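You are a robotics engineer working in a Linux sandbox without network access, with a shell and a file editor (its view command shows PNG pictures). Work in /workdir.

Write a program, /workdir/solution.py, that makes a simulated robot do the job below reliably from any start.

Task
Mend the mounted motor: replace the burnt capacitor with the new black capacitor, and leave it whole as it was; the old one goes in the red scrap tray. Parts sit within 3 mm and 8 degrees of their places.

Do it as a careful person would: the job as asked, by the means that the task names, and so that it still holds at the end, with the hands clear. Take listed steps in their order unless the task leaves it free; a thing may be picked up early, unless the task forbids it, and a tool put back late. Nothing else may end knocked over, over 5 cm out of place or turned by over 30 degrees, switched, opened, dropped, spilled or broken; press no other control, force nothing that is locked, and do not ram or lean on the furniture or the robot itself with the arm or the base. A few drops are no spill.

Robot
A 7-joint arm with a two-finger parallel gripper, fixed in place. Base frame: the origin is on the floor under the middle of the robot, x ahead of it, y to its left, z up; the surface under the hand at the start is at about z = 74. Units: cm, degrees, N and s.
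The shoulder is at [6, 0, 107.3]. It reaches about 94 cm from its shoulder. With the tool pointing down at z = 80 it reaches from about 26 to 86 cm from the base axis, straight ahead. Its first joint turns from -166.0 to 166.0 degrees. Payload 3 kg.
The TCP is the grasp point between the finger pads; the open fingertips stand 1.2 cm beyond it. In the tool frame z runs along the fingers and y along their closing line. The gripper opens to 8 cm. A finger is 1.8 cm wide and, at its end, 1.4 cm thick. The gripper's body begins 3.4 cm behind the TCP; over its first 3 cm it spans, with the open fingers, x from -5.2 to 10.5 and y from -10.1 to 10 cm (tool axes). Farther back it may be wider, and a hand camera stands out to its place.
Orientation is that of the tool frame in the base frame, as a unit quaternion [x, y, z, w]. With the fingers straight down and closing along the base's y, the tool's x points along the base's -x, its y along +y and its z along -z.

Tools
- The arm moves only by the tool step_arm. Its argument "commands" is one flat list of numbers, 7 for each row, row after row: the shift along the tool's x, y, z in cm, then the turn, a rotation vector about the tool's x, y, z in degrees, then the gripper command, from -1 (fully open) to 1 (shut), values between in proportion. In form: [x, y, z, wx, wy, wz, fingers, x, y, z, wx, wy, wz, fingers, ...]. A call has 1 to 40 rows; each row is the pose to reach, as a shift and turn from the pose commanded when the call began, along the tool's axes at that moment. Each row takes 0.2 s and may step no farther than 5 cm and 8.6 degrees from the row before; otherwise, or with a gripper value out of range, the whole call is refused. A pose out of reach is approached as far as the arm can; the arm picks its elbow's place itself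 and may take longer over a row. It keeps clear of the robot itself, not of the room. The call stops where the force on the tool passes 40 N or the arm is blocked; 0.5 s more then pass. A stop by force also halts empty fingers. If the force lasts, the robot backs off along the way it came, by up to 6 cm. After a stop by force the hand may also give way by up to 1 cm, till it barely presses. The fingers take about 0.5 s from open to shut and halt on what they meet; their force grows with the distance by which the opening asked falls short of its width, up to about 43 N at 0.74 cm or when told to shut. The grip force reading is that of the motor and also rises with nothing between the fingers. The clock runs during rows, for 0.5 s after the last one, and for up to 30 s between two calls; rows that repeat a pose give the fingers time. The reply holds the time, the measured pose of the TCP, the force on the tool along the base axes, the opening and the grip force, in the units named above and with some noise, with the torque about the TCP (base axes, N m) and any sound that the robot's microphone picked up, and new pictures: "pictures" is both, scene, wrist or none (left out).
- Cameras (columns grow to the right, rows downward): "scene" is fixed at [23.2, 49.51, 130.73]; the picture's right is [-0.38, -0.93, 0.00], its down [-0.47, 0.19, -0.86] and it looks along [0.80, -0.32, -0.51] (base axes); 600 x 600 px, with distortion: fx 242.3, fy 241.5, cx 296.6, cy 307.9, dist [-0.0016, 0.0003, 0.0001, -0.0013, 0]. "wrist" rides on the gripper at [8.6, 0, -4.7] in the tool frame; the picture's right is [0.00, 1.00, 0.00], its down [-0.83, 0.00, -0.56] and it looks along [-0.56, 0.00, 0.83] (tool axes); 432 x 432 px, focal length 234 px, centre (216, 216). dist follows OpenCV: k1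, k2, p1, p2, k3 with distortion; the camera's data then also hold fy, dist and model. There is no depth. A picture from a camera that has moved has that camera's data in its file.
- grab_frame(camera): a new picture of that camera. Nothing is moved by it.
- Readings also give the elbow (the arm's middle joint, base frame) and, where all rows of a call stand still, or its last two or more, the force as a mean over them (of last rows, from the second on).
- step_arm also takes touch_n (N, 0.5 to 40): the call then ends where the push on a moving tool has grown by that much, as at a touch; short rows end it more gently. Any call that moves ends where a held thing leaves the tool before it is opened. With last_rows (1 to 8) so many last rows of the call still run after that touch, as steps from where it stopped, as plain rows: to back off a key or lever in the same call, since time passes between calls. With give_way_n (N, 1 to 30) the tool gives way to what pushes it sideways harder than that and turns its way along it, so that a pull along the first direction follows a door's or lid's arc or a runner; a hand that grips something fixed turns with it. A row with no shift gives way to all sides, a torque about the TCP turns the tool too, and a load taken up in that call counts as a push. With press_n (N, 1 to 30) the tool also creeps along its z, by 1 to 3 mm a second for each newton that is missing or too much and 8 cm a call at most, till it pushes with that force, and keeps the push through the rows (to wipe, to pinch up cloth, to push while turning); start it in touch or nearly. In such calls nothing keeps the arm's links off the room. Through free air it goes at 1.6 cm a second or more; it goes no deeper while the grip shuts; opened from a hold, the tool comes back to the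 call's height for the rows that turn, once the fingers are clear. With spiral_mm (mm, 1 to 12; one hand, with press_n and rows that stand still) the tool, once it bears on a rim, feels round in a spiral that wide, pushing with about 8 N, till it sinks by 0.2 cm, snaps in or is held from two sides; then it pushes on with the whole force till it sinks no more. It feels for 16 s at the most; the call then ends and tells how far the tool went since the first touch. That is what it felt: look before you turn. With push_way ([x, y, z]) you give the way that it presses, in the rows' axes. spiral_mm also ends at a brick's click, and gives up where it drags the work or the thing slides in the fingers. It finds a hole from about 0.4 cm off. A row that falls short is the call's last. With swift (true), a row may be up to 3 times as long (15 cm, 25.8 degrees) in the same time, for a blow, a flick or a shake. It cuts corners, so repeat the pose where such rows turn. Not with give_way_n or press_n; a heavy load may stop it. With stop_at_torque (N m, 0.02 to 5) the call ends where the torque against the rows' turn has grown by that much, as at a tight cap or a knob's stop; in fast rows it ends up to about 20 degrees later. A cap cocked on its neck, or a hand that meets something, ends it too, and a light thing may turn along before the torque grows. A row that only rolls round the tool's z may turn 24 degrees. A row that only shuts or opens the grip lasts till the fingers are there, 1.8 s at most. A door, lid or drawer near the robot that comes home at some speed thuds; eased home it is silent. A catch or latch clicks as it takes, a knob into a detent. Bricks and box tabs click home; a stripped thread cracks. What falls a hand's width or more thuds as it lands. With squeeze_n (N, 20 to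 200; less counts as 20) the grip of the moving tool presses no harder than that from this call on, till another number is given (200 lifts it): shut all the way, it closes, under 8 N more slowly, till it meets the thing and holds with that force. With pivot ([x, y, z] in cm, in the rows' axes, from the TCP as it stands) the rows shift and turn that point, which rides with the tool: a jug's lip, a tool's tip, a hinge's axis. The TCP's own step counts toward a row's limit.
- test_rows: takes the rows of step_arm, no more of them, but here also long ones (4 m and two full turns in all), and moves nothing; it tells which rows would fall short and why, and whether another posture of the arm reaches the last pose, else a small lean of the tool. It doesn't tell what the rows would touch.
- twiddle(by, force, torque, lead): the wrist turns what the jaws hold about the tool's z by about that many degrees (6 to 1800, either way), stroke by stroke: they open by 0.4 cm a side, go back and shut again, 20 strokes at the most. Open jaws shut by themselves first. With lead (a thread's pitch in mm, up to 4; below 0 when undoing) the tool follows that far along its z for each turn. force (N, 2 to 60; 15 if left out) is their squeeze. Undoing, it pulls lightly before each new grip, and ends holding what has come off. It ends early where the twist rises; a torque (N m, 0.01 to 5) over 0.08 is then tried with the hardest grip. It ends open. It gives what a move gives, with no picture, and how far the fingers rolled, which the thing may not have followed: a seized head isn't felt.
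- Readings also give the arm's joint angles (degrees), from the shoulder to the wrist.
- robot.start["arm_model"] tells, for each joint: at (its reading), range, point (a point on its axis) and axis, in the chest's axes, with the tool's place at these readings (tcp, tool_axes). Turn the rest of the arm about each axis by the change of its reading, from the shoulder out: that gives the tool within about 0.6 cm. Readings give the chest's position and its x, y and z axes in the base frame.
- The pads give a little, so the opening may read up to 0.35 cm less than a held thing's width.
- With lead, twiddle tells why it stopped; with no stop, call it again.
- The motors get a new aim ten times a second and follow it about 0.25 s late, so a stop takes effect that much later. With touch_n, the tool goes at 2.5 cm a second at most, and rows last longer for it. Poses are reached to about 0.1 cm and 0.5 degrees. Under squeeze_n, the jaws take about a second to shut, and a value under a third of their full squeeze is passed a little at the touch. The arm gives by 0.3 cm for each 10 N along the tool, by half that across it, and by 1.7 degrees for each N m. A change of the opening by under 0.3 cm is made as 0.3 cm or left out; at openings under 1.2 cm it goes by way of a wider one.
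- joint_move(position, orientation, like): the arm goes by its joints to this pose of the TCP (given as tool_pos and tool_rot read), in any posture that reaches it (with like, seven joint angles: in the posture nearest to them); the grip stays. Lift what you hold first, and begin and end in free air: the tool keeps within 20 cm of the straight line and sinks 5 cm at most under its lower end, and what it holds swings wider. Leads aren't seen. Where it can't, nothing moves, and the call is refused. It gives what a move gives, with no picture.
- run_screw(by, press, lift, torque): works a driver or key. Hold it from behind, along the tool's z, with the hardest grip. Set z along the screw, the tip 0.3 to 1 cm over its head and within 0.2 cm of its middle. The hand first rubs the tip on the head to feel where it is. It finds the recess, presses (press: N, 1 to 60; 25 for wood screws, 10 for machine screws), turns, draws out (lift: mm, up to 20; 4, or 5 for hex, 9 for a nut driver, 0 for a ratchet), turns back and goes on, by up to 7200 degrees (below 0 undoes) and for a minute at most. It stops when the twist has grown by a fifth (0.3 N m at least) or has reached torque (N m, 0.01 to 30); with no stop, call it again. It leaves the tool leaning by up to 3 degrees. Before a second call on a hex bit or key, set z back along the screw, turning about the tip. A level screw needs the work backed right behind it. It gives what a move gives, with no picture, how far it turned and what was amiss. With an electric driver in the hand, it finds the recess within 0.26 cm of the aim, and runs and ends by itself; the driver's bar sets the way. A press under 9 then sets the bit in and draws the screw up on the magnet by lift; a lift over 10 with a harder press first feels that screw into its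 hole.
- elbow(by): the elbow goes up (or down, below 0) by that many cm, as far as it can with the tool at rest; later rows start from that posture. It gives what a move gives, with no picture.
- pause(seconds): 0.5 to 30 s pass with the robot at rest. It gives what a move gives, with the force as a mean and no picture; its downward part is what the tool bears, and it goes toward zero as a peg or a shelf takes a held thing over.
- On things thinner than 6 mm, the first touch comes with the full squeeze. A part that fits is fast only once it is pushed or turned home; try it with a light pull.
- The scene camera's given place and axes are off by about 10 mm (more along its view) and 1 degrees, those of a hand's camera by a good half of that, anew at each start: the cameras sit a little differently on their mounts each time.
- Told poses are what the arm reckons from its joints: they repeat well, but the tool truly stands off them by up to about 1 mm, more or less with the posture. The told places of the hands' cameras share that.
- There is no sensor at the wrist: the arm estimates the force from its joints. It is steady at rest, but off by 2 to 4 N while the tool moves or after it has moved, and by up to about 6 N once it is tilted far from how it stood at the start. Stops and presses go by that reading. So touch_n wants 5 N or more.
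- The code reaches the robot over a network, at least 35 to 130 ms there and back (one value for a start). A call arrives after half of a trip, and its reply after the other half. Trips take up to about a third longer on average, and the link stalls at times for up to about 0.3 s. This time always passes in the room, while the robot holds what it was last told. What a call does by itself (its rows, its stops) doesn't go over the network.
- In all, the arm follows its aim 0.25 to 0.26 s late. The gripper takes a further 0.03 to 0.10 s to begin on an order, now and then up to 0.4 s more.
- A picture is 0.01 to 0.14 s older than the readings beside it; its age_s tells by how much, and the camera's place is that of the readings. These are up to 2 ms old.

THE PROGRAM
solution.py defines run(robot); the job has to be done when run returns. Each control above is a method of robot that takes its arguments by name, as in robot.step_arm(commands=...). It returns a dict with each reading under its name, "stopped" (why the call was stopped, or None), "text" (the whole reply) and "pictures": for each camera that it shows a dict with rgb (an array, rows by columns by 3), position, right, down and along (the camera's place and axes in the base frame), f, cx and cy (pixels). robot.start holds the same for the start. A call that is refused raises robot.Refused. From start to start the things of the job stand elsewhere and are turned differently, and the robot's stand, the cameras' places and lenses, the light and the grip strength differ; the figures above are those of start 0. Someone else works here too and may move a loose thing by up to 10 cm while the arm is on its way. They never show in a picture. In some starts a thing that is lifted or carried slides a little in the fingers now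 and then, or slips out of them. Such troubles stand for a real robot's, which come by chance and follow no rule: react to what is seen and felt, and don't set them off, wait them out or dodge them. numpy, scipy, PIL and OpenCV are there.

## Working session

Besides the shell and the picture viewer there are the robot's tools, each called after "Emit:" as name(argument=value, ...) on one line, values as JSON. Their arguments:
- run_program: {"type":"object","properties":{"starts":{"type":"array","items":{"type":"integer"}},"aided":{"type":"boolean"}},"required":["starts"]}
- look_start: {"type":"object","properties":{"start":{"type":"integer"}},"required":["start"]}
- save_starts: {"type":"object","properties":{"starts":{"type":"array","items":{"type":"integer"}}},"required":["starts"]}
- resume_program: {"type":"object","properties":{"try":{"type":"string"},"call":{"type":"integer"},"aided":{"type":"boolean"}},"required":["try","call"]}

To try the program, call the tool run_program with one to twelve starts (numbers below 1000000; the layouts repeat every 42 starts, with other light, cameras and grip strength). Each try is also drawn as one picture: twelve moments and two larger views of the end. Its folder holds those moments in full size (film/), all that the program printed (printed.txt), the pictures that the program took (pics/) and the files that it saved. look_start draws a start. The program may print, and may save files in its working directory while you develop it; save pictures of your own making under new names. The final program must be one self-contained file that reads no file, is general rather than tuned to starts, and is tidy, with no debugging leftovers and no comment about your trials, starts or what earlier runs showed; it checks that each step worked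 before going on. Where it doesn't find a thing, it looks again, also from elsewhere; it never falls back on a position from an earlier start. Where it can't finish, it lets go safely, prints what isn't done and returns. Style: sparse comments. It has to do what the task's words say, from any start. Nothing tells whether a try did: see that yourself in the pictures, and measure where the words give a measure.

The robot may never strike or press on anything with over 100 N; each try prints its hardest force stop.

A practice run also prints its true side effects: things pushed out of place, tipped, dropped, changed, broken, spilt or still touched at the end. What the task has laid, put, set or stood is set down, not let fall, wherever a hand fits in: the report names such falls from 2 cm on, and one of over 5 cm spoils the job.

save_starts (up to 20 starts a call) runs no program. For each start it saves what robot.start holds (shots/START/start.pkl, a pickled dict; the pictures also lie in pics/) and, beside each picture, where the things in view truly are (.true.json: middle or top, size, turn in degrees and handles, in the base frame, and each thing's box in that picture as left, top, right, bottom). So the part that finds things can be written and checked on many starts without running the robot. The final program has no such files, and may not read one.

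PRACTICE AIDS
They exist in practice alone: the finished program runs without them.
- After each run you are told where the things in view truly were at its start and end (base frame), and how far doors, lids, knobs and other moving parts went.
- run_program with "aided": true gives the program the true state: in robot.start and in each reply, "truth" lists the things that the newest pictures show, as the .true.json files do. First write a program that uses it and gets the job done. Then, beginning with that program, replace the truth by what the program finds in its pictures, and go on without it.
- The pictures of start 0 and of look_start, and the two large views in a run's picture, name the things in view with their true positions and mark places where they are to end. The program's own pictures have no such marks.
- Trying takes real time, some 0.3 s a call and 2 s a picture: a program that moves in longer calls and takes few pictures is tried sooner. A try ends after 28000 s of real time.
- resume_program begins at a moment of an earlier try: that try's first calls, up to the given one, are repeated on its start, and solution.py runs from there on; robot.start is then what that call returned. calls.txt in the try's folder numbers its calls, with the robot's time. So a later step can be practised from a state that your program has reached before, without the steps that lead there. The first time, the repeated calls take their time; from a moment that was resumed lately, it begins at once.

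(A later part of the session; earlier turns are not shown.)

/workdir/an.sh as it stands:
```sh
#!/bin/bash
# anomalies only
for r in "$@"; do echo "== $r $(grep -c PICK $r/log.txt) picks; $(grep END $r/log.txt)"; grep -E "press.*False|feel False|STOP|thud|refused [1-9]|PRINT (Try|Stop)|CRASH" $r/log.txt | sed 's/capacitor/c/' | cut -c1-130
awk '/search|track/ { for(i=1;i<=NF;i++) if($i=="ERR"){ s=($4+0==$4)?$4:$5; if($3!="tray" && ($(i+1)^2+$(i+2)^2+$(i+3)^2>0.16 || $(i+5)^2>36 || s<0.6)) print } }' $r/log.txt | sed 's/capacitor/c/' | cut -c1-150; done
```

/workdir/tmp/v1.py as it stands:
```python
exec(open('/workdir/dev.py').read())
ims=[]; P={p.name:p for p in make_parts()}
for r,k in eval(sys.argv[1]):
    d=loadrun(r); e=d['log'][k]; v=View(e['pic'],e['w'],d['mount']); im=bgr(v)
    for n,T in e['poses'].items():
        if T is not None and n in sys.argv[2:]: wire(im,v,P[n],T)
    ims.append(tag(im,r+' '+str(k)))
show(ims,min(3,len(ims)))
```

Emit:
run_program(starts=[68,69,70,71,72,73,103,101,106,94,88,95], aided=true)

```text
start 68: the program ran to its end; ended at 369 s after 241 calls; force stops 0; side effects: none; picture: runs/050_start68/film.png
truly, at the start (base frame, cm): new black capacitor middle [54.9, 14.8, 75.0], turned -8.0 degrees; grey capacitor cover middle [60.7, 34.0, 77.2], turned -90.0 degrees; scrap tray top [44.0, 38.6, 74.4], turned 143.0 degrees; red scrap tray middle [44.0, 38.6, 75.5], turned 143.0 degrees
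truly, at the end (base frame, cm): grey capacitor cover middle [60.7, 34.0, 77.2], turned -90.0 degrees; burnt capacitor middle [42.8, 39.1, 75.4], turned -96.0 degrees; scrap tray top [44.0, 38.6, 74.4], turned 143.0 degrees; red scrap tray middle [44.0, 38.6, 75.5], turned 143.0 degrees; leaflet middle [87.6, 36.0, 87.3], turned -100.0 degrees; green lead middle [66.2, 10.1, 74.3]; brown lead middle [66.2, 5.9, 74.3]; green plug middle [78.1, 10.1, 74.6], turned 90.0 degrees; brown plug middle [78.1, 5.9, 74.6], turned 90.0 degrees; yellow plug middle [78.1, 1.7, 74.6], turned 90.0 degrees
Trying again: the part slipped out of the fingers.
The motor is mended and the burnt capacitor is in the tray.

start 69: the program ran to its end; ended at 270 s after 181 calls; force stops 0; side effects: none; picture: runs/050_start69/film.png
truly, at the start (base frame, cm): new black capacitor middle [48.9, 12.6, 75.0], turned 95.0 degrees; grey capacitor cover middle [60.7, 29.0, 77.2], turned -90.0 degrees; scrap tray top [54.2, 44.1, 74.4], turned -114.0 degrees; yellow plug middle [54.3, -3.3, 74.6], turned 90.0 degrees; blue plug middle [54.3, -7.5, 74.6], turned 90.0 degrees; brown plug middle [54.3, 0.9, 74.6], turned 90.0 degrees; green plug middle [54.3, 5.1, 74.6], turned 90.0 degrees; yellow lead middle [66.2, -3.4, 74.3]; blue lead middle [66.2, -7.6, 74.3]; brown lead middle [66.2, 0.9, 74.3]; green lead middle [66.2, 5.1, 74.3]
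truly, at the end (base frame, cm): grey capacitor cover middle [60.7, 29.0, 77.2], turned -90.0 degrees; burnt capacitor middle [53.6, 44.1, 75.4], turned -82.0 degrees; scrap tray top [54.3, 44.1, 74.4], turned -114.0 degrees; red scrap tray middle [54.3, 44.1, 75.5], turned -114.0 degrees; leaflet middle [88.1, 30.5, 87.3], turned -86.0 degrees; green plug middle [54.3, 5.1, 74.6], turned 90.0 degrees; green lead middle [66.2, 5.1, 74.3]; brown plug middle [54.3, 0.9, 74.6], turned 90.0 degrees; brown lead middle [66.2, 0.9, 74.3]; green plug middle [78.1, 5.1, 74.6], turned 90.0 degrees; yellow plug middle [54.3, -3.3, 74.6], turned 90.0 degrees; yellow lead middle [66.2, -3.4, 74.3]; brown plug middle [78.1, 0.9, 74.6], turned 90.0 degrees; yellow plug middle [78.1, -3.3, 74.6], turned 90.0 degrees; blue plug middle [54.3, -7.5, 74.6], turned 90.0 degrees; blue lead middle [66.2, -7.6, 74.3]
The motor is mended and the burnt capacitor is in the tray.

start 70: the program ran to its end; ended at 366 s after 249 calls; force stops 0; side effects: none; picture: runs/050_start70/film.png
truly, at the start (base frame, cm): new black capacitor middle [54.7, 20.4, 75.0], turned -145.0 degrees; grey capacitor cover middle [70.7, 24.0, 77.2], turned -90.0 degrees; scrap tray top [69.9, 41.7, 74.4], turned -103.0 degrees
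truly, at the end (base frame, cm): grey capacitor cover middle [70.7, 24.0, 77.2], turned -90.0 degrees; burnt capacitor middle [69.0, 42.0, 75.4], turned -104.0 degrees; scrap tray top [69.9, 41.8, 74.4], turned -103.0 degrees; leaflet middle [93.1, 32.3, 87.3], turned -82.0 degrees; red scrap tray middle [69.9, 41.8, 75.5], turned -103.0 degrees; green plug middle [64.3, 0.1, 74.6], turned 90.0 degrees; green lead middle [76.2, 0.1, 74.3]; brown plug middle [64.3, -4.1, 74.6], turned 90.0 degrees; brown lead middle [76.2, -4.1, 74.3]; green plug middle [88.1, 0.1, 74.6], turned 90.0 degrees; yellow plug middle [64.3, -8.3, 74.6], turned 90.0 degrees; brown plug middle [88.1, -4.1, 74.6], turned 90.0 degrees; yellow lead middle [76.2, -8.4, 74.3]; yellow plug middle [88.1, -8.3, 74.6], turned 90.0 degrees; blue plug middle [64.3, -12.5, 74.6], turned 90.0 degrees; blue lead middle [76.2, -12.5, 74.3]
Trying again: the part slipped out of the fingers.
The motor is mended and the burnt capacitor is in the tray.

start 71: the program ran to its end; ended at 320 s after 205 calls; force stops 0; side effects: none; picture: runs/050_start71/film.png
truly, at the start (base frame, cm): new black capacitor middle [75.8, 14.8, 75.0], turned -113.0 degrees; grey capacitor cover middle [70.7, 29.0, 77.2], turned -90.0 degrees; scrap tray top [68.6, 41.1, 74.4], turned -113.0 degrees; blue plug middle [64.3, -7.5, 74.6], turned 90.0 degrees; yellow plug middle [64.3, -3.3, 74.6], turned 90.0 degrees; brown plug middle [64.3, 0.9, 74.6], turned 90.0 degrees; green plug middle [64.3, 5.1, 74.6], turned 90.0 degrees; blue lead middle [76.2, -7.6, 74.3]; yellow lead middle [76.2, -3.4, 74.3]; brown lead middle [76.2, 0.9, 74.3]; green lead middle [76.2, 5.1, 74.3]
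truly, at the end (base frame, cm): grey capacitor cover middle [70.7, 29.0, 77.2], turned -90.0 degrees; burnt capacitor middle [67.9, 41.2, 75.4], turned -84.0 degrees; scrap tray top [68.6, 41.1, 74.4], turned -113.0 degrees; red scrap tray middle [68.6, 41.1, 75.5], turned -113.0 degrees; leaflet middle [98.6, 40.1, 87.3], turned -84.0 degrees; green plug middle [64.3, 5.1, 74.6], turned 90.0 degrees; green lead middle [76.2, 5.1, 74.3]; brown plug middle [64.3, 0.9, 74.6], turned 90.0 degrees; brown lead middle [76.2, 0.9, 74.3]; green plug middle [88.1, 5.1, 74.6], turned 90.0 degrees; yellow plug middle [64.3, -3.3, 74.6], turned 90.0 degrees; brown plug middle [88.1, 0.9, 74.6], turned 90.0 degrees; yellow lead middle [76.2, -3.4, 74.3]; yellow plug middle [88.1, -3.3, 74.6], turned 90.0 degrees; blue plug middle [64.3, -7.5, 74.6], turned 90.0 degrees; blue lead middle [76.2, -7.6, 74.3]
The motor is mended and the burnt capacitor is in the tray.

start 72: the program ran to its end; ended at 346 s after 230 calls; force stops 0; side effects: none; picture: runs/050_start72/film.png
truly, at the start (base frame, cm): new black capacitor middle [53.6, 38.2, 75.0], turned -72.0 degrees; grey capacitor cover middle [65.7, 29.0, 77.2], turned -90.0 degrees; scrap tray top [69.8, 40.5, 74.4], turned -83.0 degrees
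truly, at the end (base frame, cm): grey capacitor cover middle [65.7, 29.0, 77.2], turned -90.0 degrees; burnt capacitor middle [69.1, 40.6, 75.4], turned -68.0 degrees; scrap tray top [69.9, 40.5, 74.4], turned -83.0 degrees; red scrap tray middle [69.9, 40.5, 75.5], turned -83.0 degrees; leaflet middle [92.4, 42.5, 87.3], turned -79.0 degrees; green lead middle [71.2, 5.1, 74.3]; brown lead middle [71.2, 0.9, 74.3]; green plug middle [83.1, 5.1, 74.6], turned 90.0 degrees; brown plug middle [83.1, 0.9, 74.6], turned 90.0 degrees; yellow plug middle [83.1, -3.3, 74.6], turned 90.0 degrees
Trying again: the part slipped out of the fingers.
The motor is mended and the burnt capacitor is in the tray.

start 73: the program ran to its end; ended at 293 s after 192 calls; force stops 0; side effects: none; picture: runs/050_start73/film.png
truly, at the start (base frame, cm): new black capacitor middle [56.0, 35.8, 75.0], turned -7.0 degrees; grey capacitor cover middle [65.7, 34.0, 77.2], turned -90.0 degrees; blue plug middle [59.3, -2.5, 74.6], turned 90.0 degrees; yellow plug middle [59.3, 1.7, 74.6], turned 90.0 degrees; brown plug middle [59.3, 5.9, 74.6], turned 90.0 degrees; green plug middle [59.3, 10.1, 74.6], turned 90.0 degrees; blue lead middle [71.2, -2.5, 74.3]; yellow lead middle [71.2, 1.6, 74.3]; brown lead middle [71.2, 5.9, 74.3]; green lead middle [71.2, 10.1, 74.3]
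truly, at the end (base frame, cm): grey capacitor cover middle [65.7, 34.0, 77.2], turned -90.0 degrees; burnt capacitor middle [67.0, 45.1, 75.4], turned -85.0 degrees; scrap tray top [67.5, 44.8, 74.4], turned -86.0 degrees; red scrap tray middle [67.5, 44.8, 75.5], turned -86.0 degrees; green plug middle [59.3, 10.1, 74.6], turned 90.0 degrees; green lead middle [71.2, 10.1, 74.3]; leaflet middle [97.4, 40.0, 87.3], turned -87.0 degrees; brown plug middle [59.3, 5.9, 74.6], turned 90.0 degrees; brown lead middle [71.2, 5.9, 74.3]; green plug middle [83.1, 10.1, 74.6], turned 90.0 degrees; yellow plug middle [59.3, 1.7, 74.6], turned 90.0 degrees; brown plug middle [83.1, 5.9, 74.6], turned 90.0 degrees; yellow lead middle [71.2, 1.6, 74.3]; yellow plug middle [83.1, 1.7, 74.6], turned 90.0 degrees; blue plug middle [59.3, -2.5, 74.6], turned 90.0 degrees; blue lead middle [71.2, -2.5, 74.3]
The motor is mended and the burnt capacitor is in the tray.

start 103: the program ran to its end; ended at 470 s after 289 calls; force stops 0; side effects: none; picture: runs/050_start103/film.png
truly, at the start (base frame, cm): new black capacitor middle [69.1, 29.0, 75.3], turned 162.0 degrees; grey capacitor cover middle [60.7, 24.0, 77.2], turned -90.0 degrees; scrap tray top [56.5, 40.1, 74.4], turned -71.0 degrees; red scrap tray middle [56.5, 40.1, 75.5], turned -71.0 degrees
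truly, at the end (base frame, cm): grey capacitor cover middle [60.7, 24.0, 77.2], turned -90.0 degrees; burnt capacitor middle [55.0, 40.5, 75.4], turned -115.0 degrees; scrap tray top [56.6, 40.1, 74.4], turned -71.0 degrees; red scrap tray middle [56.6, 40.1, 75.5], turned -71.0 degrees; green lead middle [66.2, 0.1, 74.3]; leaflet middle [89.2, 36.2, 87.3], turned -101.0 degrees; brown lead middle [66.2, -4.1, 74.3]; green plug middle [78.1, 0.1, 74.6], turned 90.0 degrees; brown plug middle [78.1, -4.1, 74.6], turned 90.0 degrees; yellow plug middle [78.1, -8.3, 74.6], turned 90.0 degrees
Trying again: the new capacitor did not go down into its place.
Trying again: the part slipped out of the fingers.
The motor is mended and the burnt capacitor is in the tray.

start 101: the program ran to its end; ended at 351 s after 232 calls; force stops 0; side effects: none; picture: runs/050_start101/film.png
truly, at the start (base frame, cm): new black capacitor middle [54.3, -32.4, 75.0], turned 12.0 degrees; grey capacitor cover middle [67.0, -33.0, 77.2], turned -135.0 degrees; scrap tray top [75.2, -21.0, 74.4], turned -110.0 degrees; brown plug middle [42.6, -48.4, 74.6], turned 45.0 degrees; green plug middle [45.5, -45.4, 74.6], turned 45.0 degrees; yellow plug middle [39.6, -51.3, 74.6], turned 45.0 degrees; blue plug middle [36.6, -54.3, 74.6], turned 45.0 degrees; brown lead middle [50.9, -56.8, 74.3]; green lead middle [53.9, -53.9, 74.3]; yellow lead middle [47.9, -59.8, 74.3]; blue lead middle [45.0, -62.8, 74.3]
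truly, at the end (base frame, cm): 
Trying again: the part slipped out of the fingers.
The motor is mended and the burnt capacitor is in the tray.

start 106: the program ran to its end; ended at 400 s after 325 calls; force stops 0; side effects: none; picture: runs/050_start106/film.png
truly, at the start (base frame, cm): new black capacitor middle [41.2, 58.0, 75.0], turned 26.0 degrees; grey capacitor cover middle [33.0, 59.9, 77.2], turned -45.0 degrees; scrap tray top [23.1, 75.9, 74.4], turned -45.0 degrees
truly, at the end (base frame, cm): new black capacitor middle [39.6, 49.0, 76.1], turned 135.0 degrees; grey capacitor cover middle [28.6, 53.3, 76.3], turned 0.0 degrees; burnt capacitor middle [23.3, 40.2, 75.4], turned -153.0 degrees; scrap tray top [24.3, 42.5, 74.4], turned -8.0 degrees; red scrap tray middle [24.3, 42.5, 75.5], turned -8.0 degrees; green plug middle [45.4, 38.5, 74.6], turned 135.0 degrees; brown plug middle [48.4, 35.5, 74.6], turned 135.0 degrees; yellow plug middle [51.3, 32.5, 74.6], turned 135.0 degrees; green lead middle [53.8, 46.8, 74.3]; blue plug middle [54.3, 29.6, 74.6], turned 135.0 degrees; brown lead middle [56.8, 43.9, 74.3]; yellow lead middle [59.8, 40.9, 74.3]; blue lead middle [62.8, 37.9, 74.3]; green plug middle [62.2, 55.3, 74.6], turned 135.0 degrees; brown plug middle [65.2, 52.3, 74.6], turned 135.0 degrees
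Trying again: there is no way to take the burnt capacitor.
Trying again: the tray is not where it was.
Trying again: the burnt capacitor did not go down into its place.
Trying again: the burnt capacitor did not go down into its place.
Trying again: the burnt capacitor did not go down into its place.
Trying again: the burnt capacitor did not go down into its place.
Trying again: the burnt capacitor did not go down into its place.
Trying again: the burnt capacitor did not go down into its place.
Trying again: the burnt capacitor did not go down into its place.
Trying again: the burnt capacitor met something on its way down.
Trying again: the arm was held up on its way.
Trying again: the arm was held up on its way.
Trying again: the arm was held up on its way.
Trying again: the arm was held up on its way.
Trying again: the arm was held up on its way.
Trying again: the arm was held up on its way.
Trying again: the arm was held up on its way.
Trying again: the arm was held up on its way.
Stopped, because the arm was held up on its way. Not done: put the burnt capacitor in the tray; plug the new capacitor in; put the cover back; look the work over.

start 94: the program ran to its end; ended at 322 s after 211 calls; force stops 0; side effects: none; picture: runs/050_start94/film.png
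truly, at the start (base frame, cm): new black capacitor middle [65.4, 29.3, 75.0], turned 129.0 degrees; grey capacitor cover middle [60.7, 39.0, 77.2], turned -90.0 degrees; scrap tray top [66.1, 52.9, 74.4], turned -122.0 degrees
truly, at the end (base frame, cm): grey capacitor cover middle [60.7, 39.0, 77.2], turned -90.0 degrees; burnt capacitor middle [64.8, 53.1, 75.4], turned -91.0 degrees; scrap tray top [66.2, 53.0, 74.4], turned -122.0 degrees; red scrap tray middle [66.2, 53.0, 75.5], turned -122.0 degrees; leaflet middle [89.6, 42.4, 87.3], turned -95.0 degrees; green plug middle [54.3, 15.1, 74.6], turned 90.0 degrees; green lead middle [66.2, 15.1, 74.3]; brown plug middle [54.3, 10.9, 74.6], turned 90.0 degrees; brown lead middle [66.2, 10.9, 74.3]; green plug middle [78.1, 15.1, 74.6], turned 90.0 degrees; brown plug middle [78.1, 10.9, 74.6], turned 90.0 degrees; yellow plug middle [54.3, 6.7, 74.6], turned 90.0 degrees; yellow lead middle [66.2, 6.6, 74.3]; blue plug middle [54.3, 2.5, 74.6], turned 90.0 degrees
The motor is mended and the burnt capacitor is in the tray.

start 88: the program ran to its end; ended at 319 s after 197 calls; force stops 0; side effects: none; picture: runs/050_start88/film.png
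truly, at the start (base frame, cm): new black capacitor middle [73.8, 28.1, 75.2], turned -170.0 degrees; grey capacitor cover middle [65.7, 34.0, 77.2], turned -90.0 degrees; scrap tray top [66.6, 46.2, 74.4], turned -105.0 degrees; blue plug middle [59.3, -2.5, 74.6], turned 90.0 degrees; yellow plug middle [59.3, 1.7, 74.6], turned 90.0 degrees; brown plug middle [59.3, 5.9, 74.6], turned 90.0 degrees; green plug middle [59.3, 10.1, 74.6], turned 90.0 degrees
truly, at the end (base frame, cm): grey capacitor cover middle [65.7, 34.0, 77.2], turned -90.0 degrees; burnt capacitor middle [65.4, 46.1, 75.4], turned -76.0 degrees; scrap tray top [66.6, 46.2, 74.4], turned -105.0 degrees; red scrap tray middle [66.6, 46.2, 75.5], turned -105.0 degrees; green plug middle [59.3, 10.1, 74.6], turned 90.0 degrees; green lead middle [71.2, 10.1, 74.3]; leaflet middle [93.4, 48.4, 87.3], turned -80.0 degrees; brown plug middle [59.3, 5.9, 74.6], turned 90.0 degrees; brown lead middle [71.2, 5.9, 74.3]; green plug middle [83.1, 10.1, 74.6], turned 90.0 degrees; yellow plug middle [59.3, 1.7, 74.6], turned 90.0 degrees; brown plug middle [83.1, 5.9, 74.6], turned 90.0 degrees; yellow lead middle [71.2, 1.6, 74.3]; blue plug middle [59.3, -2.5, 74.6], turned 90.0 degrees; blue lead middle [71.2, -2.6, 74.3]
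The motor is mended and the burnt capacitor is in the tray.

start 95: the program ran to its end; ended at 311 s after 197 calls; force stops 0; side effects: none; picture: runs/050_start95/film.png
truly, at the start (base frame, cm): new black capacitor middle [55.1, 33.1, 75.2], turned 72.0 degrees; grey capacitor cover middle [60.7, 34.0, 77.2], turned -90.0 degrees; scrap tray top [56.2, 45.6, 74.4], turned -78.0 degrees; yellow plug middle [54.3, 1.7, 74.6], turned 90.0 degrees; blue plug middle [54.3, -2.5, 74.6], turned 90.0 degrees; brown plug middle [54.3, 5.9, 74.6], turned 90.0 degrees; green plug middle [54.3, 10.1, 74.6], turned 90.0 degrees; yellow lead middle [66.2, 1.6, 74.3]; blue lead middle [66.2, -2.6, 74.3]; brown lead middle [66.2, 5.9, 74.3]; green lead middle [66.2, 10.1, 74.3]
truly, at the end (base frame, cm): grey capacitor cover middle [60.7, 34.0, 77.2], turned -89.0 degrees; burnt capacitor middle [55.1, 45.7, 75.4], turned -84.0 degrees; scrap tray top [56.2, 45.6, 74.4], turned -78.0 degrees; red scrap tray middle [56.2, 45.6, 75.5], turned -78.0 degrees; leaflet middle [84.3, 36.0, 87.3], turned -79.0 degrees; green lead middle [66.2, 10.1, 74.3]; brown lead middle [66.2, 5.9, 74.3]; green plug middle [78.1, 10.1, 74.6], turned 90.0 degrees; brown plug middle [78.1, 5.9, 74.6], turned 90.0 degrees; blue plug middle [54.3, -2.5, 74.6], turned 90.0 degrees
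The motor is mended and the burnt capacitor is in the tray.
```

```bash
cd /workdir; ./an.sh runs/050_*
```

```text
== runs/050_start101 7 picks;  350.4 END cpu 79
 163.5 PRINT Trying again: the part slipped out of the fingers.
 282.2   press (28,) {'spiral_mm': 3} False (0.17 0.02 4.68|0.1 2.2 -0.6) [1.4, 1.1, 1.3] 3: it sank and bears again, or is held f
 286.4   press (30, 12) {} False (0.19 0.01 4.67|0.1 1.9 -0.3) [-10.8, 6.4, 29.9]  
 247.1   track burnt c 1.20 (-2.79 14.42 1.96|yaw -5.0 tilt 180.0 roll 0.0) d 0.10 0.1 ERR 0.08 0.04 -3.45 tilt 1.0 v 37
== runs/050_start103 8 picks;  469.6 END cpu 94
 110.2   feel False left 1.73 (-3.49 -12.41 4.56|-1.4 -35.5 1.1) [-0.6, 0.8, 0.0]  
 122.8   press (10,) {'spiral_mm': 4} False (-3.48 -12.39 4.13|-1.1 -35.3 0.7) [0.3, 1.9, -0.6]  
 122.8 PRINT Trying again: the new c did not go down into its place.
 207.4 PRINT Trying again: the part slipped out of the fingers.
 438.8   press (28,) {'spiral_mm': 3} False (-0.70 0.01 4.87|-0.0 -8.0 0.0) [-1.6, 2.2, 18.0]  
== runs/050_start106 4 picks;  399.7 END cpu 92
 165.2 PRINT Trying again: there is no way to take the burnt c.
 169.9 PICK burnt c tray hand (-0.02 0.14 4.59|-177.7 10.0 0.4) off [ 0.    0.   -0.93] w 3.8 5.6 refused 5 cpu 1.0
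 220.8 PRINT Trying again: the tray is not where it was.
 275.8   feel False left 1.69 (4.80 25.17 3.95|-151.4 11.4 0.2) [0.0, -1.0, -0.1] 4: the force on the tool changed by as much as w
 275.8 PRINT Trying again: the burnt c did not go down into its place.
 284.7   feel False left 1.74 (4.81 25.02 3.98|-149.3 11.3 2.1) [1.1, -0.1, 0.7] 3: the force on the tool changed by as much as wa
 284.7 PRINT Trying again: the burnt c did not go down into its place.
 293.8   feel False left 1.75 (4.83 25.03 3.94|-150.7 11.4 0.3) [-1.0, -0.1, 0.7] 4: the force on the tool changed by as much as w
 293.8 PRINT Trying again: the burnt c did not go down into its place.
 303.0   feel False left 1.74 (4.99 25.09 3.94|-150.3 11.5 0.4) [-0.4, -1.8, -0.3] 4: the force on the tool changed by as much as 
 303.0 PRINT Trying again: the burnt c did not go down into its place.
 312.0   feel False left 1.75 (4.87 25.24 3.92|-151.7 11.7 0.4) [-0.3, -1.3, -0.5] 4: the force on the tool changed by as much as 
 312.0 PRINT Trying again: the burnt c did not go down into its place.
 321.4   feel False left 1.75 (5.10 25.26 3.96|-149.5 11.3 1.7) [-0.5, -0.7, -0.3] 4: the force on the tool changed by as much as 
 321.4 PRINT Trying again: the burnt c did not go down into its place.
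 330.8   feel False left 1.71 (5.06 25.32 3.90|-151.2 11.4 -0.1) [-2.4, 0.3, -0.6] 4: the force on the tool changed by as much as 
 330.8 PRINT Trying again: the burnt c did not go down into its place.
 356.8   feel False left 2.28 (-19.35 -11.91 5.63|-179.7 11.4 -0.2) [-0.6, 0.7, 0.1] 2: the force on the tool changed by as much a
 356.8 PRINT Trying again: the burnt c met something on its way down.
 360.8 PRINT Trying again: the arm was held up on its way.
 364.8 PRINT Trying again: the arm was held up on its way.
 368.8 PRINT Trying again: the arm was held up on its way.
 373.0 PRINT Trying again: the arm was held up on its way.
 377.4 PRINT Trying again: the arm was held up on its way.
 381.5 PRINT Trying again: the arm was held up on its way.
 385.6 PRINT Trying again: the arm was held up on its way.
 389.8 PRINT Trying again: the arm was held up on its way.
 399.7 PRINT Stopped, because the arm was held up on its way. Not done: put the burnt c in the tray; plug the new capacitor in; pu
 169.9 search burnt c 0.77 (0.04 0.14 3.67|yaw -177.9 tilt 175.9 roll 0.5) ERR -0.03 0.19 1.22 tilt 175.9 v 27 cpu 11.0
 169.9 search burnt c 0.75 (0.05 0.13 3.66|yaw -177.8 tilt 175.9 roll 0.4) ERR -0.03 0.18 1.21 tilt 175.9 v 30 cpu 10.4
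 203.8   track burnt c 0.81 (-0.01 -0.01 3.66|yaw -179.8 tilt 175.9 roll 0.4) d 0.16 2.1 ERR -0.09 0.04 1.21 tilt 175.9 v 31
 205.6   track burnt c 0.73 (0.00 -0.04 3.66|yaw -179.8 tilt 175.9 roll 0.4) d 0.03 0.0 ERR -0.07 0.01 1.21 tilt 175.9 v 32
 220.8   track burnt c 1.10 (4.35 18.55 4.76|yaw 148.5 tilt 180.0 roll -0.6) d 0.36 1.3 ERR -0.06 0.06 0.91 tilt 176.0 v 33
 267.1   track burnt c 1.27 (4.96 25.35 5.18|yaw -151.7 tilt 174.5 roll 0.0) d 0.03 5.4 ERR 0.04 0.10 0.93 tilt 170.5 v 40
 270.9   track burnt c 0.88 (5.03 25.35 2.80|yaw -151.0 tilt 180.0 roll 0.4) d 0.12 0.0 ERR -0.07 0.08 0.95 tilt 178.0 v 41
 279.4   track burnt c 0.88 (4.98 25.25 2.83|yaw -152.9 tilt 178.4 roll -1.8) d 0.03 2.0 ERR 0.02 0.11 0.98 tilt 177.4 v 42
 288.3   track burnt c 0.91 (5.09 25.26 2.90|yaw -150.5 tilt 178.4 roll 1.8) d 0.06 1.7 ERR -0.02 0.14 1.05 tilt 176.4 v 43
 297.6   track burnt c 0.96 (5.15 25.32 2.87|yaw -152.7 tilt 180.0 roll -0.4) d 0.01 0.0 ERR -0.02 0.12 1.02 tilt 179.0 v 44
 306.6   track burnt c 0.74 (5.22 25.36 2.87|yaw -150.5 tilt 180.0 roll -0.1) d 0.03 0.0 ERR -0.03 0.09 1.02 tilt 179.0 v 45
 315.8   track burnt c 0.86 (5.14 25.44 2.83|yaw -153.9 tilt 179.3 roll -1.1) d 0.08 1.8 ERR -0.03 0.09 0.98 tilt 178.3 v 46
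 325.2   track burnt c 0.84 (5.31 25.42 2.83|yaw -150.3 tilt 178.7 roll 1.5) d 0.03 1.7 ERR -0.01 0.09 0.98 tilt 177.7 v 47
 353.3   track burnt c 0.79 (-19.24 -11.78 5.03|yaw -179.8 tilt 180.0 roll 0.4) d 0.08 0.0 ERR -0.06 0.03 0.97 tilt 180.0 v 48
== runs/050_start68 7 picks;  369.0 END cpu 85
 290.5 PRINT Trying again: the part slipped out of the fingers.
== runs/050_start69 5 picks;  270.5 END cpu 58
  65.2   feel False left 1.66 (-3.74 -12.62 5.00|-0.3 -41.0 -0.4) [-1.6, -1.0, 0.1] 3: the force on the tool changed by as much as
  70.5   press (10,) {'spiral_mm': 4} False (-3.47 -12.51 4.17|-0.4 -41.9 -0.2) [-1.4, 1.0, -0.8] 3: it sank and bears again, or i
== runs/050_start70 7 picks;  366.2 END cpu 94
  16.4 PICK new c block hand (-16.30 -3.30 1.61|125.0 -2.0 1.0) off [-0.62  0.    0.  ] w 3.8 5.6 refused 1 cpu 0.8
 142.1 PICK burnt c tray hand (0.00 0.00 4.33|0.0 0.0 0.0) off [0.   0.   0.93] w 3.8 5.6 refused 1 cpu 0.3
 233.4 PRINT Trying again: the part slipped out of the fingers.
== runs/050_start71 6 picks;  319.9 END cpu 73
== runs/050_start72 7 picks;  346.3 END cpu 79
  19.1 PICK new c block hand (-12.55 8.98 1.69|17.9 -0.0 -0.0) off [0.62 0.   0.  ] w 3.8 5.6 refused 1 cpu 0.8
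  97.4 PRINT Trying again: the part slipped out of the fingers.
 178.2   track cover 0.55 (-7.93 3.06 5.79|yaw 1.6 tilt 18.3 roll -0.2) d 2.53 18.2 ERR 0.71 0.14 -0.80 tilt -2.7 v 26
== runs/050_start73 6 picks;  293.4 END cpu 63
== runs/050_start88 6 picks;  318.5 END cpu 64
== runs/050_start94 6 picks;  322.2 END cpu 75
== runs/050_start95 6 picks;  311.4 END cpu 63
```

```bash
cd /workdir && grep -E "calib|tray|PICK|PLACE" runs/050_start106/log.txt | head -22 | cut -c1-170; echo; awk '$1>150' runs/050_start101/log.txt | grep -v -E "letgo|feel True" | cut -c1-160; echo; awk '$1>95 && $1<150 || $1>405' runs/050_start103/log.txt | grep -v -E "letgo" | cut -c1-160
```

```text
  19.0 calib (-0.23 0.61 0.20|0.1 0.5 -0.1) (32.94 59.90 74.10|44.9 0.0 0.0) 132 [('grey capacitor cover', [33.0, 59.9, 77.2], -45.0)]
  19.0 search tray 1.08 (4.26 18.44 1.40|yaw 90.5 tilt 0.0 roll 0.0) ERR -0.07 0.17 1.10 tilt 0.0 v 7 cpu 6.9
  19.0 PICK new capacitor block hand (4.12 -8.07 1.59|70.9 -6.0 -0.0) off [0.62 0.   0.6 ] w 3.8 5.6 refused 0 cpu 0.6
  56.3 PLACE new capacitor table (-19.00 -9.00 0.90|yaw 180.0 tilt 90.0 roll 0.0) hand (-18.42 -9.05 1.50|180.0 -6.0 0.0) cpu 0.0
  84.7 PICK new capacitor block hand (-18.03 -8.94 1.52|-0.2 52.0 -0.0) off [0.62 0.   0.93] w 3.8 5.6 refused 0 cpu 0.4
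 100.7 PLACE new capacitor block (-3.00 -12.50 2.60|yaw 180.0 tilt 0.0 roll 0.0) hand (-3.59 -12.48 3.57|-0.0 -38.0 0.0) cpu 0.0
 126.2 PICK cover park hand (0.00 0.00 4.09|-0.0 0.0 0.0) off [0.   0.   0.94] w 5.6 7.3999999999999995 refused 0 cpu 0.5
 139.8 PLACE cover park (-9.50 3.00 2.25|yaw -0.0 tilt 0.0 roll 0.0) hand (-9.50 2.94 3.26|-0.0 0.0 0.0) cpu 0.2
 165.2   track tray 1.22 (4.32 18.51 1.40|yaw 89.9 tilt 0.0 roll 0.0) d 0.09 0.5 ERR -0.02 0.24 1.10 tilt 0.0 v 24
 169.9 PICK burnt capacitor tray hand (-0.02 0.14 4.59|-177.7 10.0 0.4) off [ 0.    0.   -0.93] w 3.8 5.6 refused 5 cpu 1.0
 211.6 PLACE burnt capacitor tray (4.32 18.51 1.80|yaw 149.9 tilt 180.0 roll 0.0) hand (4.28 18.51 2.73|149.9 6.0 0.0) cpu 0.0
 220.8   track tray 0.41 (5.37 25.18 1.40|yaw 89.1 tilt 0.0 roll 0.0) d 6.75 0.9 ERR 0.34 0.12 1.10 tilt 0.0 v 33
 220.8 PRINT Trying again: the tray is not where it was.
 239.7 search tray 0.65 (5.06 25.25 1.40|yaw 89.2 tilt 0.0 roll 0.0) ERR 0.03 0.19 1.10 tilt 0.0 v 36 cpu 3.4
 256.5 search tray 0.86 (4.99 25.23 1.40|yaw 88.0 tilt 0.0 roll 0.0) ERR -0.04 0.17 1.10 tilt 0.0 v 39 cpu 3.5
 256.5 PLACE burnt capacitor tray (4.99 25.23 1.80|yaw -152.0 tilt 180.0 roll 0.0) hand (4.97 25.21 3.09|-150.3 6.0 0.9) cpu 0.0
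 267.1   track tray 0.99 (4.99 25.15 1.40|yaw 88.3 tilt 0.0 roll 0.0) d 0.07 0.3 ERR -0.04 0.09 1.10 tilt 0.0 v 40
 267.1 PLACE burnt capacitor tray (4.99 25.23 1.80|yaw -152.0 tilt 180.0 roll 0.0) hand (4.84 25.17 3.06|-150.4 11.6 0.8) cpu 0.0
 277.1 PLACE burnt capacitor tray (4.99 25.15 1.80|yaw -151.7 tilt 180.0 roll 0.0) hand (4.79 25.04 2.96|-151.1 11.6 0.1) cpu 0.0
 279.4   track tray 0.92 (5.03 25.20 1.40|yaw 88.2 tilt 0.0 roll 0.0) d 0.06 0.1 ERR -0.00 0.14 1.10 tilt 0.0 v 42
 286.1 PLACE burnt capacitor tray (5.03 25.20 1.80|yaw -151.8 tilt 180.0 roll 0.0) hand (4.82 25.09 2.94|-149.4 11.5 2.0) cpu 0.0
 288.3   track tray 0.87 (5.16 25.24 1.40|yaw 88.0 tilt 0.0 roll 0.0) d 0.14 0.2 ERR -0.01 0.18 1.10 tilt 0.0 v 43

 151.7   track burnt capacitor 0.90 (-0.02 0.01 3.40|yaw 0.6 tilt 0.0 roll 0.0) d 0.02 0.6 ERR -0.02 -0.10 -0.11 tilt 0.0 v 26
 158.9   shut 3.8 [-37.3, 48.5, 10.2, 90.6, -11.4, 41.9, 23.0]
 160.8   heard pop
 160.8 PLACE burnt capacitor tray (-2.75 14.33 2.70|yaw -4.9 tilt 24.0 roll 0.0) hand (-3.15 14.37 3.50|-4.9 -24.0 0.0) cpu 0.0
 163.5 PRINT Trying again: the part slipped out of the fingers.
 175.2 search burnt capacitor 0.95 (4.05 9.03 1.56|yaw -12.3 tilt 180.0 roll 0.0)  v 29 cpu 12.6
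 200.4 search burnt capacitor 0.97 (4.09 9.06 1.44|yaw -12.9 tilt 179.0 roll 0.4)  v 32 cpu 11.0
 200.4 PICK burnt capacitor tray hand (4.47 8.97 2.38|-12.9 1.1 0.4) off [-0.4   0.   -0.93] w 3.8 5.6 refused 0 cpu 0.2
 218.3   track burnt capacitor 1.08 (4.09 9.03 1.44|yaw -12.4 tilt 179.0 roll 0.4) d 0.03 0.6  v 33
 220.0   track burnt capacitor 1.05 (4.11 9.04 1.44|yaw -13.0 tilt 179.0 roll 0.4) d 0.02 0.7  v 34
 226.6   shut 3.8 [-20.0, 65.3, -5.4, 60.8, 7.2, 54.9, 31.6]
 228.1 PLACE burnt capacitor tray (-2.75 14.33 1.96|yaw -4.9 tilt 180.0 roll 0.0) hand (-2.30 14.27 2.90|-4.9 2.0 0.0) cpu 0.0
 233.8   carried (-2.37 14.28 6.20|-4.9 1.8 -0.1) bottom 3.7
 233.8   track burnt capacitor 1.28 (-2.79 14.24 5.24|yaw -4.5 tilt 180.0 roll -0.8) d 0.08 0.0 ERR 0.08 -0.14 -0.17 tilt 1.0 v 35
 233.8   track tray 0.90 (-2.71 14.45 1.56|yaw 114.7 tilt 0.0 roll 0.0) d 0.12 0.4 ERR 0.08 -0.00 1.10 tilt 0.0 v 35
 247.1   track burnt capacitor 1.20 (-2.79 14.42 1.96|yaw -5.0 tilt 180.0 roll 0.0) d 0.10 0.1 ERR 0.08 0.04 -3.45 tilt 1.0 v 37
 247.1 PICK new capacitor seat hand (-3.01 -12.50 3.53|-0.5 0.0 0.0) off [0.   0.   0.93] w 3.8 5.6 refused 0 cpu 0.2
 253.0   track new capacitor 2.12 (-3.02 -12.52 2.60|yaw 179.4 tilt 0.0 roll 0.0) d 0.02 0.1 ERR -0.08 -0.03 -0.01 tilt 0.0 v 38
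 254.7   track new capacitor 2.21 (-3.03 -12.51 2.60|yaw 179.7 tilt 0.0 roll 0.0) d 0.01 0.3 ERR -0.09 -0.02 -0.01 tilt 0.0 v 39
 258.8   shut 3.8 [-32.0, 41.4, -6.7, 105.2, 7.4, 33.9, 2.5]
 260.7 PLACE new capacitor seat (0.00 -0.00 3.40|yaw 180.0 tilt 0.0 roll 0.0) hand (0.03 -0.06 4.34|-0.0 0.0 0.0) cpu 0.0
 267.8   carried (0.05 -0.01 6.21|-0.0 -0.1 0.1) bottom 2.8
 267.8   track new capacitor 1.68 (-0.02 -0.00 5.31|yaw -179.3 tilt 1.1 roll -0.8) d 0.09 0.9 ERR -0.08 -0.03 -0.00 tilt 0.1 v 40
 270.2   track new capacitor 1.77 (0.13 -0.03 4.70|yaw 179.5 tilt 0.0 roll -0.0) d 0.06 0.0 ERR -0.01 -0.13 -0.02 tilt -1.0 v 41
 282.2   press (28,) {'spiral_mm': 3} False (0.17 0.02 4.68|0.1 2.2 -0.6) [1.4, 1.1, 1.3] 3: it sank and bears again, or is held from two sides; the c 
 282.2   track new capacitor 1.82 (0.11 0.01 3.75|yaw 179.8 tilt 0.6 roll 0.3) d 0.02 0.0 ERR 0.04 -0.03 -0.06 tilt -2.4 v 42
 286.4   press (30, 12) {} False (0.19 0.01 4.67|0.1 1.9 -0.3) [-10.8, 6.4, 29.9]  
 289.4   press (30, 12) {} True (0.15 0.04 4.31|-0.0 1.4 -0.3) [-4.6, 1.4, 30.1]  snap
 300.1   track new capacitor 1.41 (0.13 0.01 3.40|yaw -179.7 tilt 0.0 roll 0.0) d 0.13 0.3 ERR 0.06 -0.02 -0.11 tilt -3.0 v 44
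 300.1 PICK cover seat hand (-9.55 2.96 3.35|-0.2 0.0 0.0) off [0.   0.   0.94] w 5.6 7.3999999999999995 refused 0 cpu 0.6
 305.5   track cover 1.25 (-9.54 2.96 2.41|yaw -0.5 tilt 0.0 roll 0.0) d 0.01 0.3 ERR -0.05 -0.09 0.05 tilt 0.0 v 45
 307.1   track cover 1.14 (-9.54 2.96 2.41|yaw 0.2 tilt 0.0 roll 0.0) d 0.01 0.6  v 46
 314.6   shut 5.62 [-18.0, 38.4, -5.2, 111.5, 7.1, 30.5, 16.9]
 316.0 PLACE cover seat (0.00 -0.00 3.15|yaw 0.0 tilt 0.0 roll 0.0) hand (0.02 -0.06 4.12|0.0 0.0 0.0) cpu 0.0
 323.0   carried (0.05 0.01 8.85|0.1 -0.1 -0.3) bottom 5.4
 323.0   track cover 1.09 (0.03 -0.01 7.84|yaw -0.1 tilt 0.0 roll -0.2) d 0.09 0.0  v 47
 326.5   track cover 0.94 (0.03 -0.05 5.05|yaw -0.5 tilt 0.0 roll 0.2) d 0.01 0.0 ERR -0.04 -0.08 -0.01 tilt 0.0 v 48
 335.8   press (28,) {'spiral_mm': 3} True (-0.05 -0.01 4.15|0.2 0.2 0.2) [1.4, 0.0, 1.5] 3: it sank and bears again, or is held from two sides; the c snap
 342.6   track cover 0.97 (0.02 0.00 3.15|yaw 0.4 tilt 0.0 roll 0.0) d 0.02 0.4 ERR 0.02 -0.10 -0.11 tilt 0.0 v 50
 345.6   track burnt capacitor 1.18 (-2.76 14.31 1.96|yaw -5.8 tilt 180.0 roll 0.0) d 0.11 0.8  v 51
 348.5   track cover 1.00 (0.02 -0.01 3.15|yaw 0.7 tilt 0.0 roll 0.0) d 0.02 0.7  v 52
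 350.4 PRINT The motor is mended and the burnt capacitor is in the tray.
 350.4 END cpu 79

 101.0   carried (-3.59 -12.49 5.12|0.3 -35.7 -0.4) bottom 1.7
 101.0   track new capacitor 1.95 (-3.04 -12.47 4.17|yaw -178.8 tilt 2.5 roll 1.4) d 0.10 0.8 ERR -0.09 0.02 -0.14 tilt 0.5 v 16
 103.4   feel True left 0.16 (-3.57 -12.40 4.97|-1.6 -35.9 1.2) [-0.4, 0.7, -0.2]  
 103.4   track new capacitor 1.84 (-3.02 -12.38 3.99|yaw 179.7 tilt 2.0 roll 0.1) d 0.01 0.0 ERR -0.08 0.03 -0.12 tilt -0.0 v 17
 110.2   feel False left 1.73 (-3.49 -12.41 4.56|-1.4 -35.5 1.1) [-0.6, 0.8, 0.0]  
 122.8   press (10,) {'spiral_mm': 4} False (-3.48 -12.39 4.13|-1.1 -35.3 0.7) [0.3, 1.9, -0.6]  
 122.8 PRINT Trying again: the new capacitor did not go down into its place.
 124.1 PLACE new capacitor table (-15.00 -9.00 1.31|yaw 180.0 tilt 80.0 roll 0.0) hand (-14.21 -8.96 2.11|-1.4 42.0 -0.5) cpu 0.0
 130.3   carried (-14.20 -9.02 5.14|-1.6 41.7 -0.2) bottom 3.0
 130.3   track new capacitor 2.44 (-15.02 -9.00 4.38|yaw 179.8 tilt 79.7 roll -0.5) d 0.05 0.0 ERR -0.10 0.00 0.03 tilt 0.7 v 18
 133.5   feel True left 0.07 (-14.25 -8.94 2.91|-1.5 41.9 -0.9) [1.1, -0.1, 0.3]  
 135.4   feel True left 0.75 (-14.16 -8.96 2.11|-1.4 41.8 -0.8) [0.7, -0.7, 1.6] 7: the force on the tool changed by as much as was asked; th 
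 143.5   track new capacitor 2.22 (-15.25 -8.94 1.06|yaw -180.0 tilt 89.9 roll -0.0) d 0.26 0.0 ERR -0.24 -0.04 0.00 tilt -0.1 v 20
 143.5 PICK new capacitor block hand (-14.32 -8.94 1.69|0.0 51.9 -0.0) off [0.62 0.   0.93] w 3.8 5.6 refused 0 cpu 0.4
 149.8   track new capacitor 1.81 (-15.19 -8.93 1.06|yaw 180.0 tilt 89.9 roll -0.0) d 0.06 0.0 ERR -0.18 -0.03 0.00 tilt -0.1 v 21
 405.8 PLACE cover seat (0.00 -0.00 3.15|yaw -0.0 tilt 0.0 roll 0.0) hand (-0.02 -0.00 4.10|-0.0 0.0 0.0) cpu 0.0
 412.9   carried (0.08 0.01 8.87|-0.3 -0.2 0.0) bottom 5.5
 412.9   track cover 1.18 (0.15 0.05 7.84|yaw -0.9 tilt 0.0 roll 0.1) d 0.15 0.0 ERR -0.10 0.06 -0.03 tilt 0.0 v 56
 416.4   feel True left 0.08 (-0.22 0.01 6.00|0.9 0.1 -0.5) [-0.4, 0.6, 0.8]  
 416.4   track cover 1.08 (-0.14 0.02 5.00|yaw 0.4 tilt 0.0 roll -0.4) d 0.00 0.0 ERR -0.08 0.03 -0.06 tilt -1.0 v 57
 438.8   press (28,) {'spiral_mm': 3} False (-0.70 0.01 4.87|-0.0 -8.0 0.0) [-1.6, 2.2, 18.0]  
 438.8   track cover 0.68 (-0.41 0.01 4.04|yaw 0.1 tilt 7.9 roll 0.3) d 0.17 0.0 ERR -0.15 0.02 -0.02 tilt -3.1 v 58
 438.8   track cover 0.69 (-0.39 0.02 4.04|yaw 0.1 tilt 7.9 roll 0.3) d 0.00 0.0 ERR -0.14 0.02 -0.02 tilt -3.1 v 59
 442.7   track cover 0.67 (-0.41 0.02 4.04|yaw 0.2 tilt 7.9 roll 0.4) d 0.00 0.0 ERR -0.16 0.03 -0.03 tilt -3.1 v 60
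 454.6   press (28,) {'spiral_mm': 3} True (-0.07 -0.01 4.05|-0.3 1.1 -0.0) [-0.5, 0.4, 1.6] 3: it sank and bears again, or is held from two sides; the c snap
 461.4   track cover 1.02 (0.02 0.03 3.15|yaw -0.3 tilt 0.0 roll 0.0) d 0.03 0.3 ERR -0.12 0.04 -0.11 tilt 0.0 v 62
 464.6   track burnt capacitor 0.98 (-6.12 16.68 1.45|yaw -25.0 tilt 90.0 roll -0.5) d 0.06 0.5 ERR -0.17 -0.00 -0.01 tilt -0.0 v 63
 467.6   track cover 1.09 (0.02 -0.00 3.15|yaw -0.2 tilt 0.0 roll 0.0) d 0.02 0.2 ERR -0.12 0.01 -0.11 tilt 0.0 v 64
 469.6 PRINT The motor is mended and the burnt capacitor is in the tray.
 469.6 END cpu 94
```

View /workdir/runs/050_start101/film.png

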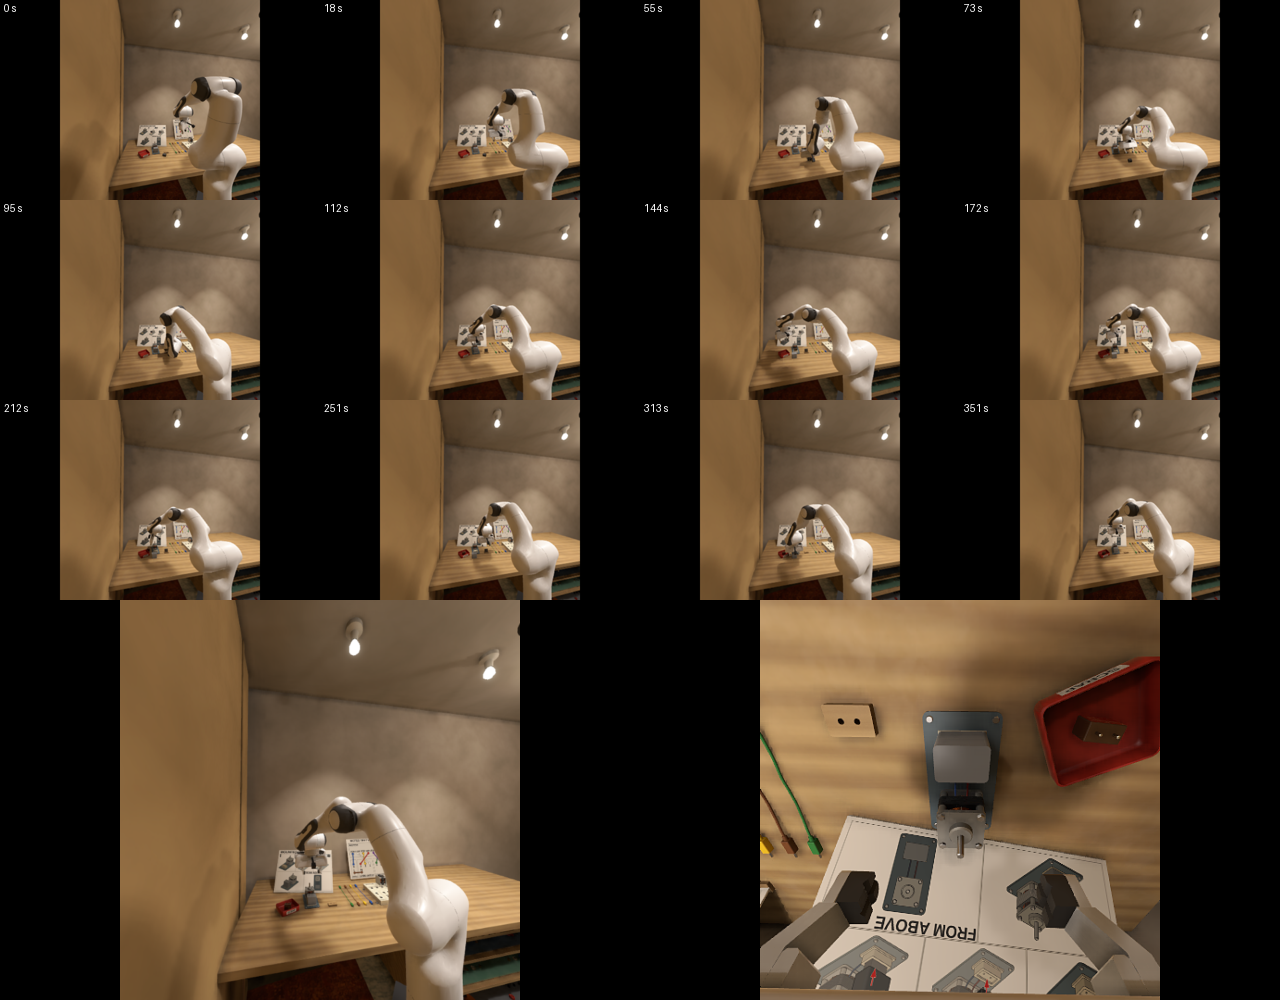

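```bash
cd /workdir && awk '$1>320 && $1<362' runs/050_start106/log.txt | cut -c1-160; grep -E " 16[0-9]\.[0-9] s" runs/050_start106/calls.txt | awk '{print $1,$2,$4}' | tr '\n' ';'; python tmp/v1.py "[('050_start106',k) for k in (24,27,41,47,48,49)]" "burnt capacitor"
```

```text
 321.4   feel False left 1.75 (5.10 25.26 3.96|-149.5 11.3 1.7) [-0.5, -0.7, -0.3] 4: the force on the tool changed by as much as was asked; th 
 321.4 PRINT Trying again: the burnt capacitor did not go down into its place.
 322.7 PLACE burnt capacitor tray (5.27 25.40 1.80|yaw -151.9 tilt 180.0 roll 0.0) hand (5.09 25.30 2.91|-149.5 11.5 1.4) cpu 0.0
 325.2   carried (5.14 25.27 3.92|-149.4 11.5 1.7) bottom 1.4
 325.2   track burnt capacitor 0.84 (5.31 25.42 2.83|yaw -150.3 tilt 178.7 roll 1.5) d 0.03 1.7 ERR -0.01 0.09 0.98 tilt 177.7 v 47
 325.2   track tray 0.93 (5.49 25.51 1.40|yaw 88.1 tilt 0.0 roll 0.0) d 0.25 0.0 ERR 0.04 0.16 1.10 tilt 0.0 v 47
 328.0   feel True left 0.22 (5.15 25.27 3.90|-151.0 11.6 0.4) [-0.8, -0.9, 8.7]  
 330.8   feel False left 1.71 (5.06 25.32 3.90|-151.2 11.4 -0.1) [-2.4, 0.3, -0.6] 4: the force on the tool changed by as much as was asked; th 
 330.8 PRINT Trying again: the burnt capacitor did not go down into its place.
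 332.2 PLACE burnt capacitor table (-19.00 -12.00 1.40|yaw -180.0 tilt 180.0 roll 0.0) hand (-19.21 -12.01 2.49|-179.4 11.5 0.0) cpu 0.1
 353.3   carried (-19.36 -11.85 6.18|-179.7 11.1 0.2) bottom 3.7
 353.3   track burnt capacitor 0.79 (-19.24 -11.78 5.03|yaw -179.8 tilt 180.0 roll 0.4) d 0.08 0.0 ERR -0.06 0.03 0.97 tilt 180.0 v 48
 356.8   feel False left 2.28 (-19.35 -11.91 5.63|-179.7 11.4 -0.2) [-0.6, 0.7, 0.1] 2: the force on the tool changed by as much as was asked; th 
 356.8 PRINT Trying again: the burnt capacitor met something on its way down.
 358.1 PLACE burnt capacitor table (-19.00 -12.00 1.40|yaw -180.0 tilt 180.0 roll 0.0) hand (-19.18 -11.99 2.56|-179.9 11.5 -0.2) cpu 0.1
 360.8 PRINT Trying again: the arm was held up on its way.
103 160.3 step_arm;104 160.4 grab_frame;105 161.0 test_rows;106 165.2 step_arm;107 165.2 grab_frame;108 166.3 test_rows;109 168.7 step_arm;110 169.9 step_arm;Traceback (most recent call last):
  File "/workdir/tmp/v1.py", line 4, in <module>
    d=loadrun(r); e=d['log'][k]; v=View(e['pic'],e['w'],d['mount']); im=bgr(v)
                    ~~~~~~~~^^^
IndexError: list index out of range
```

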